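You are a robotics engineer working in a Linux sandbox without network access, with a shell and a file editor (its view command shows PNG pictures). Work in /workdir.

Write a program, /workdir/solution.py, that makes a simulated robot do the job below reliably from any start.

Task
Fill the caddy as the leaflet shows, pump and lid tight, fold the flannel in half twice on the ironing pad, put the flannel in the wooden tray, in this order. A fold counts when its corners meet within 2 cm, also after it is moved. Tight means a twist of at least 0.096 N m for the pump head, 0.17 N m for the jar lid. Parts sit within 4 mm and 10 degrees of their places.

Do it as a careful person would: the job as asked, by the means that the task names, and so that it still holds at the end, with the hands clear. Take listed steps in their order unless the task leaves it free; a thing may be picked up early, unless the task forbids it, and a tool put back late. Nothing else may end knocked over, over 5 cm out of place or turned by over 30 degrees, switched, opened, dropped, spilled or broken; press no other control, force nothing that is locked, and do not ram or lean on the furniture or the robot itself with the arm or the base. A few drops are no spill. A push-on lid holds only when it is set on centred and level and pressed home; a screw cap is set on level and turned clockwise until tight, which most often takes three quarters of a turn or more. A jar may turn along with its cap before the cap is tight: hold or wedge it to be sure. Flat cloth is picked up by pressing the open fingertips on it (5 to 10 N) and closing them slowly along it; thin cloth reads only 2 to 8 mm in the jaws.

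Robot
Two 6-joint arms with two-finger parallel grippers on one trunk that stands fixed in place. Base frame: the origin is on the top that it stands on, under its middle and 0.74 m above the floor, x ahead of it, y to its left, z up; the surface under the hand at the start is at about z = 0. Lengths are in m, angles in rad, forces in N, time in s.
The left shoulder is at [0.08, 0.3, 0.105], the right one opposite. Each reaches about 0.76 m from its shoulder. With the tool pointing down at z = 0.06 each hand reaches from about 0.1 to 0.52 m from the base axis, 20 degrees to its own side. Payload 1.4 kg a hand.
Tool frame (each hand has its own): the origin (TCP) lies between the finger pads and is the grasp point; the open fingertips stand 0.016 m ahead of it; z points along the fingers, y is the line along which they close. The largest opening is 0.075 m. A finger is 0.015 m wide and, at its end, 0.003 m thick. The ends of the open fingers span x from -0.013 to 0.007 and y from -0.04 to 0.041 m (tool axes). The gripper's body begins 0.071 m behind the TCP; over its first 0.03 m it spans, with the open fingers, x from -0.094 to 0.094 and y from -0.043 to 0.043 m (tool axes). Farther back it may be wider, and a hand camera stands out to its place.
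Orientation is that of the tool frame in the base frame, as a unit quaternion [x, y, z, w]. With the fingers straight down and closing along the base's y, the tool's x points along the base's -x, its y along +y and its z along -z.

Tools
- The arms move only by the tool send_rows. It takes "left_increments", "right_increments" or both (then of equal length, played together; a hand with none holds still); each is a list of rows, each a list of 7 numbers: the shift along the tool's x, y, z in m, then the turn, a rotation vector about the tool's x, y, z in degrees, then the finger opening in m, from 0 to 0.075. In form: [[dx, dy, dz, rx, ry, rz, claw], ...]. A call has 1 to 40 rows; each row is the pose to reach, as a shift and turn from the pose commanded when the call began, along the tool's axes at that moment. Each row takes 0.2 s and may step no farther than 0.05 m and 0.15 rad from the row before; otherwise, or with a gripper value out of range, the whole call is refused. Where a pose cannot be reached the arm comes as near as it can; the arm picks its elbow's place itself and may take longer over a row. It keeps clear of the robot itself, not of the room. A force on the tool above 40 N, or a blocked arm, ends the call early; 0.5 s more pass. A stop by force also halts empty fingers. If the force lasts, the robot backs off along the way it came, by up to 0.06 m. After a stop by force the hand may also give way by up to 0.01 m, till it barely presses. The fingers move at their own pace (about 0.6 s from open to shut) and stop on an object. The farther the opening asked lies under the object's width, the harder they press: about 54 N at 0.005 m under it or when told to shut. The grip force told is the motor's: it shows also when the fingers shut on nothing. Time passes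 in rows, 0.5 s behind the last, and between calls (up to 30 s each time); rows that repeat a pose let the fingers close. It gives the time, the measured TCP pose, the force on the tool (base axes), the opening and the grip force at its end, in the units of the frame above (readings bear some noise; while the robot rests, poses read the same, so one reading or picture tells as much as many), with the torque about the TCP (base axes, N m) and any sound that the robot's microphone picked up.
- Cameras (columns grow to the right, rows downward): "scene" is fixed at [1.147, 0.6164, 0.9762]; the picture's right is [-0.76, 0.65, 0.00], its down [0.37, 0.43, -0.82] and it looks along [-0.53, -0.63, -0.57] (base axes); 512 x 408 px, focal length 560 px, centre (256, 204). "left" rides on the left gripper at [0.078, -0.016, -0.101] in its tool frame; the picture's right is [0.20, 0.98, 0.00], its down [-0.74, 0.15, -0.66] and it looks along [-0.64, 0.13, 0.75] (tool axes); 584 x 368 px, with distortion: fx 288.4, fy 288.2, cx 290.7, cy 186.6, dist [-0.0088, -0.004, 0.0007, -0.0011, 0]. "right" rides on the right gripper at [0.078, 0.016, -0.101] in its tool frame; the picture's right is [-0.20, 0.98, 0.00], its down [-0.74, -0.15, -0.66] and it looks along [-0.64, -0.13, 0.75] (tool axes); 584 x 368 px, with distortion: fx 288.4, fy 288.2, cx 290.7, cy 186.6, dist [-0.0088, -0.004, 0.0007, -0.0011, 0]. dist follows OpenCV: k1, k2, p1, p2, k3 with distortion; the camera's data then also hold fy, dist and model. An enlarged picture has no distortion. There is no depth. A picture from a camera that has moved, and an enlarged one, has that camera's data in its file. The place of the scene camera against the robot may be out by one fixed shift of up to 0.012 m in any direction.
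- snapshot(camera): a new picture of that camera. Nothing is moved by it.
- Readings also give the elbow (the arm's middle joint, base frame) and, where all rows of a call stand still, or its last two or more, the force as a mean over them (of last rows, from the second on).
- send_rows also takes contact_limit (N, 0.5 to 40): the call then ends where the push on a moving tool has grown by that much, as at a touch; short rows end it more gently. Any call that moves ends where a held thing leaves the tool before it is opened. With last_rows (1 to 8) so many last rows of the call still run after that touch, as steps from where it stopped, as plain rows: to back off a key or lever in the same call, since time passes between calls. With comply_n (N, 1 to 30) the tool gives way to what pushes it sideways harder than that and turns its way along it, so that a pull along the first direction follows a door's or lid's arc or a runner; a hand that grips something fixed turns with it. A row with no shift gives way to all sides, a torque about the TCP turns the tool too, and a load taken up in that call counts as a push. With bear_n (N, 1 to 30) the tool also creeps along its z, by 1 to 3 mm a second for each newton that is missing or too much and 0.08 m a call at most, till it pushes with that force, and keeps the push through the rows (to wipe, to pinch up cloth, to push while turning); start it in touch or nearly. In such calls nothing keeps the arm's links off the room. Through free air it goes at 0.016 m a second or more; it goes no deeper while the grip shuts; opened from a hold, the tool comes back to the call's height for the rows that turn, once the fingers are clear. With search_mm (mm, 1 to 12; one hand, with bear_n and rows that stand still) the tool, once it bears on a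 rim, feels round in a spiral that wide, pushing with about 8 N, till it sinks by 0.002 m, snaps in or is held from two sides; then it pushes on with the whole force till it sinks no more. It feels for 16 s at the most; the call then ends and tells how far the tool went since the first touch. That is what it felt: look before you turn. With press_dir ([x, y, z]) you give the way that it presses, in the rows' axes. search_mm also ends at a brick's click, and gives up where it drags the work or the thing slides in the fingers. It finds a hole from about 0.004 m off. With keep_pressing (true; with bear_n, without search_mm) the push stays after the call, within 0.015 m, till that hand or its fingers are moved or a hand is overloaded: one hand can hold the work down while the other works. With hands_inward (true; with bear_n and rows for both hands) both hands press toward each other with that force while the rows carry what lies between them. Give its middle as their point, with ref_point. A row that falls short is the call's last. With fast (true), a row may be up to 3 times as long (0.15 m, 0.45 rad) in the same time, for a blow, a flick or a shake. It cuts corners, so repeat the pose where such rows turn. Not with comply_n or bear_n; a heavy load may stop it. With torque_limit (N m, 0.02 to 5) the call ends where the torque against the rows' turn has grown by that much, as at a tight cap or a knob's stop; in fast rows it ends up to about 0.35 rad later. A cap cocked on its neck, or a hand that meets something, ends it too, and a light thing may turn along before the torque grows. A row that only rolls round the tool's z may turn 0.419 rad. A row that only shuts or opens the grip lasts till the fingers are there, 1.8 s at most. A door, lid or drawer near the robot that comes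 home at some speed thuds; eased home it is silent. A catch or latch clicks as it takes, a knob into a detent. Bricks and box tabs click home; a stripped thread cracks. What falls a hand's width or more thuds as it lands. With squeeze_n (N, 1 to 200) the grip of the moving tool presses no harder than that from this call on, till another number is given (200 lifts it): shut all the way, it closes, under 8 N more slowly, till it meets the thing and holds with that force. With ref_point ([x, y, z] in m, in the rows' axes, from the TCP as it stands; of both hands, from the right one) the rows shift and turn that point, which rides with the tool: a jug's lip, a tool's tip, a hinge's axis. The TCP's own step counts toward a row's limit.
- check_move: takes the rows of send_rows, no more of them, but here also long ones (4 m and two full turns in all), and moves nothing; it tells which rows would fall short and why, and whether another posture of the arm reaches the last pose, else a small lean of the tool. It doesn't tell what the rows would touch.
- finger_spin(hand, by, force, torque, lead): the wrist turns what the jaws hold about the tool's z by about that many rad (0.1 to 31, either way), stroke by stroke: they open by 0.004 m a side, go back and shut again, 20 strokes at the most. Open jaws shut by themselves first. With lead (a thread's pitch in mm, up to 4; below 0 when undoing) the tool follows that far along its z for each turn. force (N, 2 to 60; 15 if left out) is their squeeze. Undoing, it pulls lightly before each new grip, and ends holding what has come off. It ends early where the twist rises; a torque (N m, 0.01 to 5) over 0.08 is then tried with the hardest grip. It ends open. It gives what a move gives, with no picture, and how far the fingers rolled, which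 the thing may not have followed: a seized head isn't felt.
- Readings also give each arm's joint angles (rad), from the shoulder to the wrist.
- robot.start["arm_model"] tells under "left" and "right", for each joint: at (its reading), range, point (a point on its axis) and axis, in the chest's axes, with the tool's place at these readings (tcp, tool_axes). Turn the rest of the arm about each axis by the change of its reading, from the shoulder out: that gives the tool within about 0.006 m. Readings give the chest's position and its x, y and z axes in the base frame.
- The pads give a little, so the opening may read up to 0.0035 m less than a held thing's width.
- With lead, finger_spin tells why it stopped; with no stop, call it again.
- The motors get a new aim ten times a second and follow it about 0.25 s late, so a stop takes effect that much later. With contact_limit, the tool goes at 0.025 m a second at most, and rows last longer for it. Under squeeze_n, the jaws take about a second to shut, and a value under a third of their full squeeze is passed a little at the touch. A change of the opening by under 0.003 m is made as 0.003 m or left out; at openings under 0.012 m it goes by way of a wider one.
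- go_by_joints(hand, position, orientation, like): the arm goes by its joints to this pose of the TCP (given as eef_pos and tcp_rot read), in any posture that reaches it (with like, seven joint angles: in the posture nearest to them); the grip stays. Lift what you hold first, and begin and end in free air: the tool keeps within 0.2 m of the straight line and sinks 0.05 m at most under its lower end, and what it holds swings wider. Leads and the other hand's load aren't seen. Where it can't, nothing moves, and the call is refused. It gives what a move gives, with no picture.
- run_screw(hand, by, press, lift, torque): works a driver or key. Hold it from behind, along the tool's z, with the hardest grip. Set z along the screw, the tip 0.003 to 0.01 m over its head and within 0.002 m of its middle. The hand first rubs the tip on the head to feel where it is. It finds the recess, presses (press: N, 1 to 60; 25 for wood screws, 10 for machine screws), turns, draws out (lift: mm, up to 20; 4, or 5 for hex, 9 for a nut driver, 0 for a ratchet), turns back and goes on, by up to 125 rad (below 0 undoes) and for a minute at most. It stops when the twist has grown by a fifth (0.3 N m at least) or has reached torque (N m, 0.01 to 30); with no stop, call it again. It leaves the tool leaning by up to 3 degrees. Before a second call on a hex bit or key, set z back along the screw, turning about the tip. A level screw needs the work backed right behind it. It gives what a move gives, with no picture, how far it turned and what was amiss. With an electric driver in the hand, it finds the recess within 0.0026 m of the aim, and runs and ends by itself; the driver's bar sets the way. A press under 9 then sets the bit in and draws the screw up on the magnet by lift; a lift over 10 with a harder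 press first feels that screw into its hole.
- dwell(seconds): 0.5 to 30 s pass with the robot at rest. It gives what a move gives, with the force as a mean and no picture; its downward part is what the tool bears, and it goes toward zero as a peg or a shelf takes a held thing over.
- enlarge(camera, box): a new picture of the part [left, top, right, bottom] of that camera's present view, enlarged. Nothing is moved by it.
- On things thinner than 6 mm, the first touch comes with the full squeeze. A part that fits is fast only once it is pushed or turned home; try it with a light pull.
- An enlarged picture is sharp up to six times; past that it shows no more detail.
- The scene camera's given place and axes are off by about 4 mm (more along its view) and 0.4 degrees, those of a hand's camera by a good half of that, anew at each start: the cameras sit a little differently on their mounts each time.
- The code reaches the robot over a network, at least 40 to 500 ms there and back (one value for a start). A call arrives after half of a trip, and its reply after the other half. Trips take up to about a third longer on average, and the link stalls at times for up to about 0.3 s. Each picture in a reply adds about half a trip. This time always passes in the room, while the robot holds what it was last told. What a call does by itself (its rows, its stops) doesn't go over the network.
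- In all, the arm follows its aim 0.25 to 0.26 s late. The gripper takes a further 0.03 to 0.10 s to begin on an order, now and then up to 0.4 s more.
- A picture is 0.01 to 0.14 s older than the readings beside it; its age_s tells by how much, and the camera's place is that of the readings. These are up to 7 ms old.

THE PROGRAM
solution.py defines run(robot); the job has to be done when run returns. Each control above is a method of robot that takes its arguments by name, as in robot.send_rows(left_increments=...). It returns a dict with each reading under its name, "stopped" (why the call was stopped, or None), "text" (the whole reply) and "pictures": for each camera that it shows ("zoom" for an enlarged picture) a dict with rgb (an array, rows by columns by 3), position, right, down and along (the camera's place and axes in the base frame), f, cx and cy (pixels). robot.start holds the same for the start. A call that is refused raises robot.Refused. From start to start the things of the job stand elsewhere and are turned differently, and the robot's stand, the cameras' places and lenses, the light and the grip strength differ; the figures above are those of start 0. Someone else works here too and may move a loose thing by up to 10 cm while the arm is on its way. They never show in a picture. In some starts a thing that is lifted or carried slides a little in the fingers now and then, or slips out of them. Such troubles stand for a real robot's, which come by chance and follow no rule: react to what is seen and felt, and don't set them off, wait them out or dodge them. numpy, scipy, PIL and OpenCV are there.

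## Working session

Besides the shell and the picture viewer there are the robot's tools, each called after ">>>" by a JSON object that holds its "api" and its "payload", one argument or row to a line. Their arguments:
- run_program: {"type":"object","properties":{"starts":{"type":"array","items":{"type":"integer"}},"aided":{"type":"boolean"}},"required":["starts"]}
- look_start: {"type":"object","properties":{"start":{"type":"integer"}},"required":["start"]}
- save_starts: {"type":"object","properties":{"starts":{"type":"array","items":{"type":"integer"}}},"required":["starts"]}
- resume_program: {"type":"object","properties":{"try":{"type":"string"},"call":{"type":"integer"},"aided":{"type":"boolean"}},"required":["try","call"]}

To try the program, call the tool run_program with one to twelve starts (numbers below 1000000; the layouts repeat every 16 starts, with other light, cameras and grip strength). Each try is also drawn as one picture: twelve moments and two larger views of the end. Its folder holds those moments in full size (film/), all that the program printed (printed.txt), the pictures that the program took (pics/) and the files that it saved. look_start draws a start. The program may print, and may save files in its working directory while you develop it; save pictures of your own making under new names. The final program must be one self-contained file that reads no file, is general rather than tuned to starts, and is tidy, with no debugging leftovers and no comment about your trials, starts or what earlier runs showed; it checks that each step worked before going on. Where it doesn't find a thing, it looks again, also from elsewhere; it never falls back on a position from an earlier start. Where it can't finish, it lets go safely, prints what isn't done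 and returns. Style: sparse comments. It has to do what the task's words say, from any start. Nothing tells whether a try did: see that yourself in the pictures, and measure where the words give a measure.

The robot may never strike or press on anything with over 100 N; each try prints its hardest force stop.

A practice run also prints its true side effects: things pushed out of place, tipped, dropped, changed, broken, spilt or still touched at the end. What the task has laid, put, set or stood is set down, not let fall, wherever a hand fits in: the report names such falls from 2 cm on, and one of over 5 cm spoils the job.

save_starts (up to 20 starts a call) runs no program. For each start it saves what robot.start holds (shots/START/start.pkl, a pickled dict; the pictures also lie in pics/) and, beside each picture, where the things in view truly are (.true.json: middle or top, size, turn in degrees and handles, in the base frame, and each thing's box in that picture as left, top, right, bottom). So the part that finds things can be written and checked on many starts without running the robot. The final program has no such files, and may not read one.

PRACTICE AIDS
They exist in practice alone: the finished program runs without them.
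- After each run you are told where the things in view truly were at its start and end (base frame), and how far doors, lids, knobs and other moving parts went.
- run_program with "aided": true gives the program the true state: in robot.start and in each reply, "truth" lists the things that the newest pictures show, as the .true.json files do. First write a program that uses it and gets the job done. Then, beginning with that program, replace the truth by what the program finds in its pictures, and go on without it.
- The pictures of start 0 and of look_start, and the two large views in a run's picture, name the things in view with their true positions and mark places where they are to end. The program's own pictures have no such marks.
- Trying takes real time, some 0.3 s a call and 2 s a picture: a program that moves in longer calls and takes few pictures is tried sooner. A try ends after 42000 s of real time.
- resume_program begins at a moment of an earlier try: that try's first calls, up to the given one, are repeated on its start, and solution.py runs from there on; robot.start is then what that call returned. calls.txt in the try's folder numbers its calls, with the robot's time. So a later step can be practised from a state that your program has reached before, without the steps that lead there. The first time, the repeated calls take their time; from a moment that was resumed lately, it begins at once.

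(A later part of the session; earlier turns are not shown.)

```bash
cd /workdir; ls; wc -l src/*.py solution.py; cat dev/mk.sh; cat src/p8_cloth.py
```

```text
dev
pics
runs
shots
solution.py
src
src_bak_030
src_bak_032
src_bak_033
src_bak_035
src_bak_038
src_bak_040
src_bak_042
src_bak_044
src_bak_045
src_bak_047
src_bak_049
src_bak_050
start0
   116 src/p1_geo.py
   254 src/p2_shapes.py
   123 src/p3_view.py
   244 src/p4_map.py
   400 src/p5_arm.py
   244 src/p6_eyes.py
   473 src/p7_job.py
   422 src/p8_cloth.py
    27 src/p9_run.py
  2303 solution.py
  4606 total
#!/bin/bash
cd /workdir; cat src/p*.py "$@" > solution.py; python -c "import ast;ast.parse(open('solution.py').read())"
# ---------------------------------------------------------------- the flannel
# u runs away from the robot and v to its left, both along the cloth's sides.

SIDE = 0.282
SPAN = 0.207
PAD = 0.1645


def heading(direction):
    return np.arctan2(direction[1], direction[0])


def at_height(p, z):
    return p * [1, 1, 0] + z * MM * Z


def arc(A, B):
    """Poses that carry a hem over from A to B without dragging the cloth below."""
    shares = np.linspace(0, 1, 7)[1:, None]
    shares = 0.6 * shares + 0.2 * (1 - np.cos(np.pi * shares))
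    rise = 0.035 * (np.sin(np.pi * shares) + 1 - abs(2 * shares - 1))
    return posed(A @ small(shares * between(A, B)), tips(A) + shares * (tips(B) - tips(A)) + rise * Z)


class Outline:
    """The flannel's outline in a view, where no arm is in front of it."""

    def __init__(self, view):
        fine = cv2.resize(view.purple, None, fx=2, fy=2, interpolation=cv2.INTER_CUBIC)
        if not view.cloth.any():
            raise Trouble('the flannel is not in sight')
        level = max(0.3 * np.median(view.purple[view.cloth]), 0.05)
        patches = cv2.findContours((fine > level).astype(np.uint8), cv2.RETR_EXTERNAL, cv2.CHAIN_APPROX_NONE)[0]
        least = max([1000] + [0.15 * cv2.contourArea(patch) for patch in patches])
        patches = [(patch[:, 0] - 0.5) / 2 for patch in patches if cv2.contourArea(patch) > least]
        if not patches:
            raise Trouble('the flannel is not in sight')
        uv = np.array([np.vstack([np.roll(patch, k, 0) for patch in patches]) for k in (0, 6, -6)])
        self.eye, self.open = place_of(view.T), ~view.look_up(view.covered, uv[0])
        self.rays = np.dstack([(uv - view.centre) / view.f, np.ones(uv.shape[:2])]) @ view.T[:3, :3].T

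    def points(self, z):
        return self.eye + self.rays * (z * MM - self.eye[2]) / self.rays[..., 2:]

    def extent(self, u, low, high):
        """The least rectangle round it: its middle, its axis nearest to u, and its sizes along and across that."""
        P = np.array([self.points(z)[0, self.open | (self.open.mean() < 0.3)] for z in (low, high)])
        angle = cv2.minAreaRect(P[0, :, :2].astype(np.float32) / MM)[2] * DEG
        axes = turn(Z, heading(u) + wrap(angle - heading(u), np.pi / 2))[:3, :3]
        first, last = (P @ axes).min(1).max(0), (P @ axes).max(1).min(0)
        return at_height(axes @ (first + last) / 2, 0), axes[:, 0], (last - first)[:2]

    def beyond(self, point, outward, low, high, reach=0.035):
        """How far outward of the point the side beside it lies; a side that faces the camera shows its low edge."""
        P = self.points(low if (self.eye - point) @ outward > 0 else high) - point
        beside = (abs(P[0] @ np.cross(Z, outward)) < 15 * MM) & (abs(P[0] @ outward) < reach)
        beside &= self.open & (abs(unit(P[1] - P[2]) @ outward) < 0.5)
        return np.median(P[0, beside] @ outward) if beside.sum() > 10 else 0

    def corner(self, guess, inward, insets, high, reach=0.035):
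        """A corner near the guess, from where its two sides lie at these distances from it."""
        for _ in range(2):
            for a, b, inset in zip(inward, inward[::-1], insets):
                guess = guess - a * self.beyond(guess + inset * MM * b, -a, 23.5, high, reach)
        return at_height(guess, 0)


class Flannel:
    """Folds the flannel toward the robot with both hands, then from right to left, and takes it to the tray."""

    def __init__(self, world, eyes, right, left):
        self.world, self.eyes, self.right, self.left = world, eyes, right, left
        self.u = X

    @property
    def axes(self):
        return self.u, np.cross(Z, self.u)

    def look(self, arm):
        self.eyes.look([self.eyes.hand(arm), self.eyes.around(self.world['pad'], 0.19)])

    def outline(self, *names):
        corners = [carry(self.world[name], 1.15 * SHAPES[name].points) for name in names]
        view = self.eyes.zoom(np.vstack(corners + [points + 0.04 * Z for points in corners]))
        self.world.aim(view)
        return Outline(view)

    def close_up(self, spot):
        """The outline as the left hand's camera sees it from over a spot."""
        arm, T = self.left, aimed(heading(self.u), 0)
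        arm.go(arm.within_reach((shift(at_height(spot, 185) - place_of(T @ arm.mount)) @ T)[None])[0])
        view = self.eyes.hand(arm)
        self.eyes.look([view, self.eyes.around(self.world['pad'], 0.19)])
        return Outline(view)

    def drift(self, name, least=4 * MM):
        """How the pad or the tray has been moved since the last look, or None."""
        before = self.world[name]
        self.eyes.look([self.eyes.around(before, 0.21)])
        after = self.world[name]
        if norm(place_of(after) - place_of(before)) > least:
            return shift(place_of(after)) @ turn(Z, wrap(yaw_of(after) - yaw_of(before), np.pi / 2)) @ shift(-place_of(before))

    def level(self, arm, p, yaw, room=0.25):
        """Fingertips level at p and closing across the bearing yaw, as upright as the joints allow."""
        poses = posed(aimed(heading(self.u) + yaw * DEG, np.arange(0, 46, 2) * DEG), p)
        rooms = [arm.joints(poses @ shift(side * Y))[1] for side in (-0.03, 0, 0.03)]
        return poses[np.minimum(np.min(rooms, 0), room).argmax()]

    def hover(self, arm, T, width):
        """Looks from over a pose, which tells how the arm errs there."""
        arm.claw, arm.gripping = width, False
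        arm.go(arm.within_reach(raised(T, 0.04)[None])[0])
        self.look(arm)

    def pinch(self, arm, T, width, inner, force, least):
        """Presses the open fingertips on the cloth and shuts them; the finger on the inner side keeps its place."""
        def press(rows):
            return arm.send(rows, bear_n=force, press_dir=(-arm.command[2, :3]).tolist(), squeeze_n=40)

        for force in (force, force + 1, force + 3):
            arm.glide(raised(T, 7 * MM), 8 * MM)
            arm.settle(raised(T, 6 * MM), END, 0.7 * MM, 2)
            press([[0] * 6 + [width]] * 8)
            arm.claw, arm.gripping = 0, True
            for _ in range(5):
                way = inner @ arm.command[:3, :3] / 2
                claws = np.r_[np.arange(arm.width - 8 * MM, 13 * MM, -8 * MM), 0, 0, 0]
                shifts = np.outer(arm.width + 8 * MM - np.maximum(claws - 8 * MM, 6 * MM), way)
                if press(np.c_[shifts, 0 * shifts, claws].tolist()):
                    break
            if arm.width > least * MM:
                return
            arm.jaws(width)
            arm.glide(raised(arm.pose, 0.025))
            arm.command = arm.reading
        raise Trouble('the %s hand gets no hold of the flannel' % arm.name)

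    @staticmethod
    def carry(ways, step=12 * MM, settle=0):
        arrived = move(ways, step)
        for _ in range(settle):
            if arrived and max(norm(tips(way[-1]) - arm.tip) for arm, way in ways.items()) > 1.5 * MM:
                arrived = move({arm: [posed(arm.pose, tips(way[-1]))] for arm, way in ways.items()}, trust=0.9)
        if not arrived or min(arm.width for arm in ways) < MM:
            raise Trouble('the flannel was not carried through: %s' % (next(iter(ways)).halted or 'it slipped'))

    def lift(self, arms, height):
        self.carry({arm: [raised(arm.pose, height)] for arm in arms})
        for arm in arms:
            arm.command = arm.reading

    def lay(self, goals):
        """Carries what the hands hold over to these poses, and after the pad should that be moved meanwhile."""
        self.carry({arm: arc(arm.pose, goal) for arm, goal in goals.items()}, 15 * MM, 2)
        drift = self.drift('pad')
        if drift is not None:
            self.u = drift[:3, :3] @ self.u
            self.carry({arm: [raised(goal, 0.02), raised(drift @ goal, 0.02), drift @ goal] for arm, goal in goals.items()}, settle=2)

    @staticmethod
    def let_go(arms, width, back):
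        for arm in arms:
            arm.claw, arm.gripping = width, False
        play({arm: np.array([arm.solve(arm.command)] * 3) for arm in arms})
        for arm in arms:
            move({arm: [raised(arm.pose @ shift(-away * Z), up) for away, up in ((0.03, 0.003), (back, 0.04))]})

    def give_up(self):
        """Lowers whatever cloth the hands hold, and lets it go."""
        arms = [arm for arm in (self.right, self.left) if arm.gripping]
        if arms:
            move({arm: [posed(arm.pose, at_height(arm.tip, min(arm.tip[2] / MM + 8, 50)))] for arm in arms}, trust=1)
            self.let_go(arms, 0.05, 0.04)

    def park(self, arm):
        spot, yaw = ((0.19, 0, 0), 0) if arm is self.left else ((0.14, -0.04, 0), -40)
        rest = posed(aimed(yaw * DEG, 0), at_height(arm.foot + spot, 125))
        if norm(arm.tip - tips(rest)) > 0.03:
            arm.go(arm.within_reach(rest[None])[0])

    def stand_clear(self):
        self.park(self.left)
        self.park(self.right)

    def far_grips(self):
        """The right hand takes the far side next to its corner, the left hand takes its corner on the diagonal."""
        corners = carry(self.world['flannel'], CORNERS * MM) + 25 * MM * Z
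        self.u = unit(np.cross(corners[2] - corners[3], Z))
        u, v = self.axes
        return (leaned(self.level(self.right, corners[0] + 43 * MM * v - 16 * MM * u, -90, 0.05), -u, 3),
                leaned(self.level(self.left, corners[1] - 21.5 * MM * unit(u + v), -45), -unit(u + v), 3)), corners

    def near_grips(self, middle, held):
        """Where the hands lay the far corners on the near ones; they lean so that the corners flop outward."""
        u, v = self.axes
        spots = [middle + (length + short * MM) * u + aside * MM * v for length, short, aside in zip(held, (0, 2), (-91, 114))]
        tools = [posed(aimed(heading(u) - yaw * DEG, 0), at_height(p, 42)) for p, yaw in zip(spots, (90, 135))]
        return [leaned(T, T[:3, 1], 40) for T in tools]

    def pull(self, near):
        """The drag that brings the near side into reach, and the left side over the pad's edge, where a finger gets under it."""
        u, v = self.axes
        room = (place_of(self.world['pad']) - near) @ v + PAD - SIDE / 2
        return 0.07 * u + np.clip(room + 0.029, 0, 0.056) * v

    def first_fold(self):
        arms = right, left = self.right, self.left
        widths = 57 * MM, 67 * MM
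        if 'flannel' not in self.world.things:
            about = shift(place_of(self.world['pad']))
            if not self.eyes.find('flannel', [self.eyes.around(about, 0.21)], about, 0.1, 0.5, 0.3):
                raise Trouble('the flannel does not lie flat')
        for i, arm in enumerate(arms):
            near = self.far_grips()[1][2:].mean(0)
            pull = self.pull(near)
            self.hover(arm, self.near_grips(near + pull, (0.043, 0.035))[i], 0.05)
            self.hover(arm, self.far_grips()[0][i], widths[i])
        grips, (u, v) = self.far_grips()[0], self.axes
        self.world.forget('flannel')
        self.pinch(left, grips[1], widths[1], -unit(u + v), 6, 1.5)
        self.pinch(right, grips[0], widths[0], -u, 6, 1.5)
        if self.drift('pad', 8 * MM) is not None:
            raise Trouble('the pad was moved')
        self.lift(arms, 12 * MM)
        slack = SPAN - (left.tip - right.tip) @ v
        taut = {arm: shift(4 * MM * Z + side * slack / 2 * v) @ arm.pose for arm, side in zip(arms, (-1, 1))}
        self.carry({arm: [T, shift(pull + 8 * MM * Z) @ T] for arm, T in taut.items()}, settle=1)
        outline = self.outline('pad')
        near = [outline.corner(arm.tip - length * MM * u - side * inset * MM * v, (u, side * v), (22, 22), 27.3, 0.015)
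                for arm, length, inset, side in zip(arms, (238.5, 247.5), (38, 35), (1, -1))]
        self.u = unit(np.cross(near[1] - near[0], Z))
        goals = self.near_grips(np.mean(near, 0), [SIDE - (arm.tip - p) @ self.u for arm, p in zip(arms, near)])
        self.carry({arm: [shift(15 * MM * Z - 20 * MM * u) @ arm.pose] for arm in arms})
        self.lay(dict(zip(arms, goals)))
        self.let_go(arms, 0.03, 0.036)

    def second_fold(self, outline, middle, size):
        arm, (u, v) = self.right, self.axes
        ends = [outline.corner(middle - size[0] / 2 * u - side * size[1] / 2 * v, (u, side * v), insets, 32.5)
                for side, insets in ((1, (22, 25)), (-1, (45, 50)))]
        self.u = unit(np.cross(ends[1] - ends[0], Z))
        u, v = self.axes

        def landing(end, held):
            return leaned(posed(aimed(heading(u), 0), at_height(end + 0.046 * u - held * v, 50)), -v, 45)

        self.hover(arm, landing(ends[1] - 0.02 * v, 0.055), 0.05)
        grip = leaned(self.level(arm, at_height(ends[0] + 0.05 * u + 0.022 * v, 31), 0), v, 6)
        self.hover(arm, grip, OPEN)
        self.pinch(arm, grip, OPEN, v, 8, 5)
        if self.drift('pad', 8 * MM) is not None:
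            raise Trouble('the pad was moved')
        self.lift([arm], 12 * MM)
        self.carry({arm: [shift(0.01 * Z - 0.02 * v) @ arm.pose]})
        end = ends[1] + ((arm.tip - ends[1]) @ v + 0.232) * v
        end = self.close_up(end - 0.05 * u + 0.045 * v).corner(end, (u, -v), (22, 22), 32) + 3.5 * MM * u + 5 * MM * v
        self.park(self.left)
        goal = landing(end, SIDE - (end - arm.tip) @ v)
        self.carry({arm: [shift(15 * MM * Z + 20 * MM * v) @ arm.pose]})
        self.lay({arm: goal})
        self.let_go([arm], 0.03, 0.07)

    def axes_of(self, name):
        T = self.world[name]
        self.u = turn(Z, heading(self.u) + wrap(yaw_of(T) - heading(self.u), np.pi / 2))[:3, 0]
        return place_of(T), *self.axes

    def dustpan(self, lip, lean, width=OPEN):
        """The left hand leaning toward the pad, with its lower fingertip at the lip."""
        u, v = self.axes
        T = leaned(aimed(heading(u), 0), -v, lean)
        return posed(T, lip - width / 2 * T[:3, 1])

    def take_stack(self, outline):
        """The left hand slides under the stack's open end where that juts out over the pad, and shuts on all its layers."""
        left = self.left
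        pad, u, v = self.axes_of('pad')
        middle, _, size = outline.extent(u, 23.5, 42)
        fold = middle - size[1] / 2 * v
        fold = fold - v * outline.beyond(fold, -v, 30, 36)

        def lip(out, z):
            pad = place_of(self.world['pad'])
            return at_height(middle - 0.03 * u + ((pad - middle) @ v + PAD + out * MM) * v, z)

        def freest(poses):
            return np.minimum(left.clearance(np.array(poses), OPEN, {'pad': 1}), 3 * MM).argmax()

        leans, outs = np.arange(55, 34, -2), np.arange(26, 9, -2)
        lean = leans[freest([self.dustpan(lip(12, 13), lean) for lean in leans])]
        self.hover(left, self.dustpan(lip(35, 14), lean), OPEN)
        if norm(place_of(self.world['pad']) - pad) > 8 * MM:
            raise Trouble('the pad was moved')
        out = outs[freest([self.dustpan(lip(out, 14), lean) for out in outs])]
        left.glide(self.dustpan(lip(out, 14), lean), 10 * MM)
        left.settle(self.dustpan(lip(out, 12), lean), END, 2 * MM, 1)
        left.glide(self.dustpan(lip(5.5, 11), lean), 8 * MM)
        left.settle(self.dustpan(lip(5.5, 11), lean), END, MM, 2)
        self.push_out(fold, lip(13, 0) - 0.015 * u)
        self.shut(lip, lean)
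        if left.width < 7.5 * MM:
            raise Trouble('the left hand gets no hold of the flannel')
        self.park(self.right)

    def push_out(self, fold, mark):
        """Pushes the stack by its fold, if need be, till the left hand's camera sees its open end at the mark."""
        arm, v, push = self.right, self.axes[1], 0

        def pusher(along, z=28):
            return posed(aimed(heading(-v), -18 * DEG), at_height(fold + along * v, z))

        for _ in range(4):
            view = self.eyes.hand(self.left)
            self.world.aim(view)
            short = -Outline(view).beyond(mark, v, 23, 23, 0.07)
            if short < 5.5 * MM:
                break
            if not push:
                self.hover(arm, pusher(-0.025), OPEN)
                arm.glide(pusher(-0.025), 10 * MM)
                arm.settle(pusher(-0.025), END, MM, 2)
            push += short + 4 * MM * (not push)
            move({arm: [pusher(push)]}, 6 * MM)
        if push:
            move({arm: [pusher(push - 0.03, 30), pusher(push - 0.05, 90)]})

    def shut(self, lip, lean):
        left = self.left
        widths = np.linspace(OPEN, 0.012, 9)
        path = [self.dustpan(lip(out, z), lean, width) for out, z, width in zip(
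            np.interp(range(9), (0, 2, 8), (5.5, 5, -8)), np.interp(range(9), (0, 2, 8), (14, 22, 40)), widths)]
        left.claw, left.gripping = 0, True
        left.send(np.c_[np.array(left.rows(left.joints(np.array(path))[0]))[:, :6], widths].tolist(), squeeze_n=40)
        left.jaws(0, 40)

    def to_tray(self, outline):
        """Lifts the stack by its open end and trails it down into the tray."""
        arm = self.left
        self.take_stack(outline)
        v = self.axes[1]
        self.carry({arm: [shift(0.03 * Z + 0.005 * v) @ arm.pose]})
        arm.command = arm.reading

        def over_tray(along, z, lean):
            middle, u, v = self.axes_of('tray')
            T = leaned(posed(aimed(heading(u), 0), at_height(middle - 0.028 * u + along * MM * v, z)), -v, lean)
            return posed(turn(Z, 6 * DEG) @ T, tips(T) + (along - 45) * MM * np.tan(-6 * DEG) * u)

        self.carry({arm: [posed(arm.pose, at_height(arm.tip + 0.03 * v, 150)), over_tray(-35, 160, 45)]}, 18 * MM)
        self.drift('tray')
        self.carry({arm: [over_tray(*key) for key in ((-35, 160, 45), (-35, 120, 45), (0, 80, 45), (32, 45, 50), (45, 22, 50))]}, 11 * MM)
        self.let_go([arm], 0.04, 0.05)

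    def square(self):
        """Pushes the stack by its fold against the tray's wall, which evens the layers at its open end."""
        arm = self.left

        def behind(along, z):
            middle, u, v = self.axes_of('tray')
            T = leaned(posed(aimed(heading(u), 0), at_height(middle - 0.018 * u + along * MM * v, z)), -v, 8)
            return arm.within_reach(T[None])[0]

        arm.claw = 2 * MM
        for _ in range(3):
            arm.go(behind(-89, 55))
            if 'tray' not in self.eyes.look([self.eyes.hand(arm), self.eyes.around(self.world['tray'], 0.15)]):
                break
        arm.stroke(behind(-89, 36))(behind(-89, 9))
        along = -30 if arm.tip[2] < 16 * MM else -71
        if along > -71:
            move({arm: [behind(along, 9)]}, 6 * MM)
        move({arm: [behind(along - 18, arm.tip[2] / MM + 1), behind(along - 20, 65)]}, 8 * MM)

    def survey(self):
        """Finds what an arm has hidden so far, with the left arm swung out of the way if need be."""
        for bearing in (None, 60, -10, 90):
            if bearing is not None:
                self.left.go(posed(aimed(bearing * DEG, 0), at_height(self.left.foot + 0.22 * turn(Z, bearing * DEG)[:3, 0], 150)))
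            if not self.missing():
                return
            self.eyes.find_furniture(self.eyes.scene())
            if not self.missing():
                return
        raise Trouble('not found: ' + ', '.join(self.missing()))

    def missing(self):
        return [name for name in ('flannel', 'pad', 'tray') if name not in self.world.things]

    def finish(self):
        """Does whichever step the flannel's outline calls for, till it lies folded in the tray."""
        world, reason, squared = self.world, 'the flannel is not in the tray', False
        self.stand_clear()
        self.survey()
        for _ in range(8):
            try:
                self.stand_clear()
                self.eyes.look([self.eyes.hand(self.right), self.eyes.scene()])
                middle = self.outline('pad', 'tray').extent(self.u, 20, 30)[0]
                place = min(('pad', 'tray'), key=lambda name: norm(place_of(world[name]) - middle))
                outline = self.outline(place)
                middle, self.u, size = outline.extent(self.u, *((23.5, 40) if place == 'pad' else (10, 30)))
                if place == 'tray' and squared:
                    if size.max() < 0.2 and norm(place_of(world['tray']) - middle) < 0.05:
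                        return
                    reason = 'the flannel does not lie folded in the tray'
                    break
                elif place == 'tray':
                    squared = True
                    self.square()
                elif size.min() > 0.21:
                    self.first_fold()
                elif size.max() > 0.21:
                    self.second_fold(outline, middle, size)
                else:
                    self.to_tray(outline)
            except Trouble as error:
                reason = str(error)
                self.give_up()
        raise Trouble(reason)
```

```bash
cd /workdir; dev/mk.sh dev/devutil.py dev/shim.py dev/xe.py dev/xg.py dev/xl.py dev/xm.py; tail -40 solution.py
```

```text
    log('@ END',*out,'nozzle %.0f'%(T['pump']['yaw']-c['yaw']),caddy_at())
_finish=Flannel.finish
def finish(self):
    report();STATE['stage']='flat';_finish(self);log('@ DONE')
Flannel.finish=finish
_ins=Caddy.install
def ins(self,n): _ins(self,n);log('@ T',n[:4],'%.0f'%STATE['t'])
Caddy.install=ins

START=int(os.getcwd().split('start')[-1]) if 'start' in os.getcwd() else 0
def spread_(): c=tcorners();return 1000*norm(c[:,None,:2]-c[:,:2],axis=-1).max()
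_shut=Flannel.shut
def shut(F,lip,lean):
    keep(F.eyes.hand(F.left).rgb,'hand');c=tcorners()[[2,1,0,3]]
    pad=STATE['truth'].get('ironing pad',dict(centre=0));v=F.axes[1]
    log('@ PU',I((c-pad.get('centre',pad.get('top')))@v-PAD),'z',I(c[:,2]),'%.0f'%spread_())
    _shut(F,lip,lean)
    log('@ SH l%d w%.1f'%(lean,F.left.width*1000),I(F.left.tip-lip(0,0)))
Flannel.shut=shut
_beyond=Outline.beyond
def beyond(O,p,o,lo,hi,reach=.035):
    r=_beyond(O,p,o,lo,hi,reach)
    if reach==.07: log('@ OV %.0f'%(13+r*1000))
    return r
Outline.beyond=beyond
_route=Arm.route
def route(a,g):
    p=_route(a,g)
    if a.held: f=(p@a.world.value[a.held])[:,2,3]*1000;log('   route %.0f/%.0f'%(f.max(),f[-1]))
    return p
Arm.route=route

def cloth_only(robot):
    world=Map();eyes=Eyes(robot,world);R,L=Arm(robot,'right',world),Arm(robot,'left',world);STATE['cap']=530
    STATE['stage']='flat'
    Caddy(world,eyes,R).survey();F=Flannel(world,eyes,R,L);_finish(F);log('@ DONE')
_dev=run
def run(robot):
    _dev(robot);os._exit(3)
experiment=cloth_only
```

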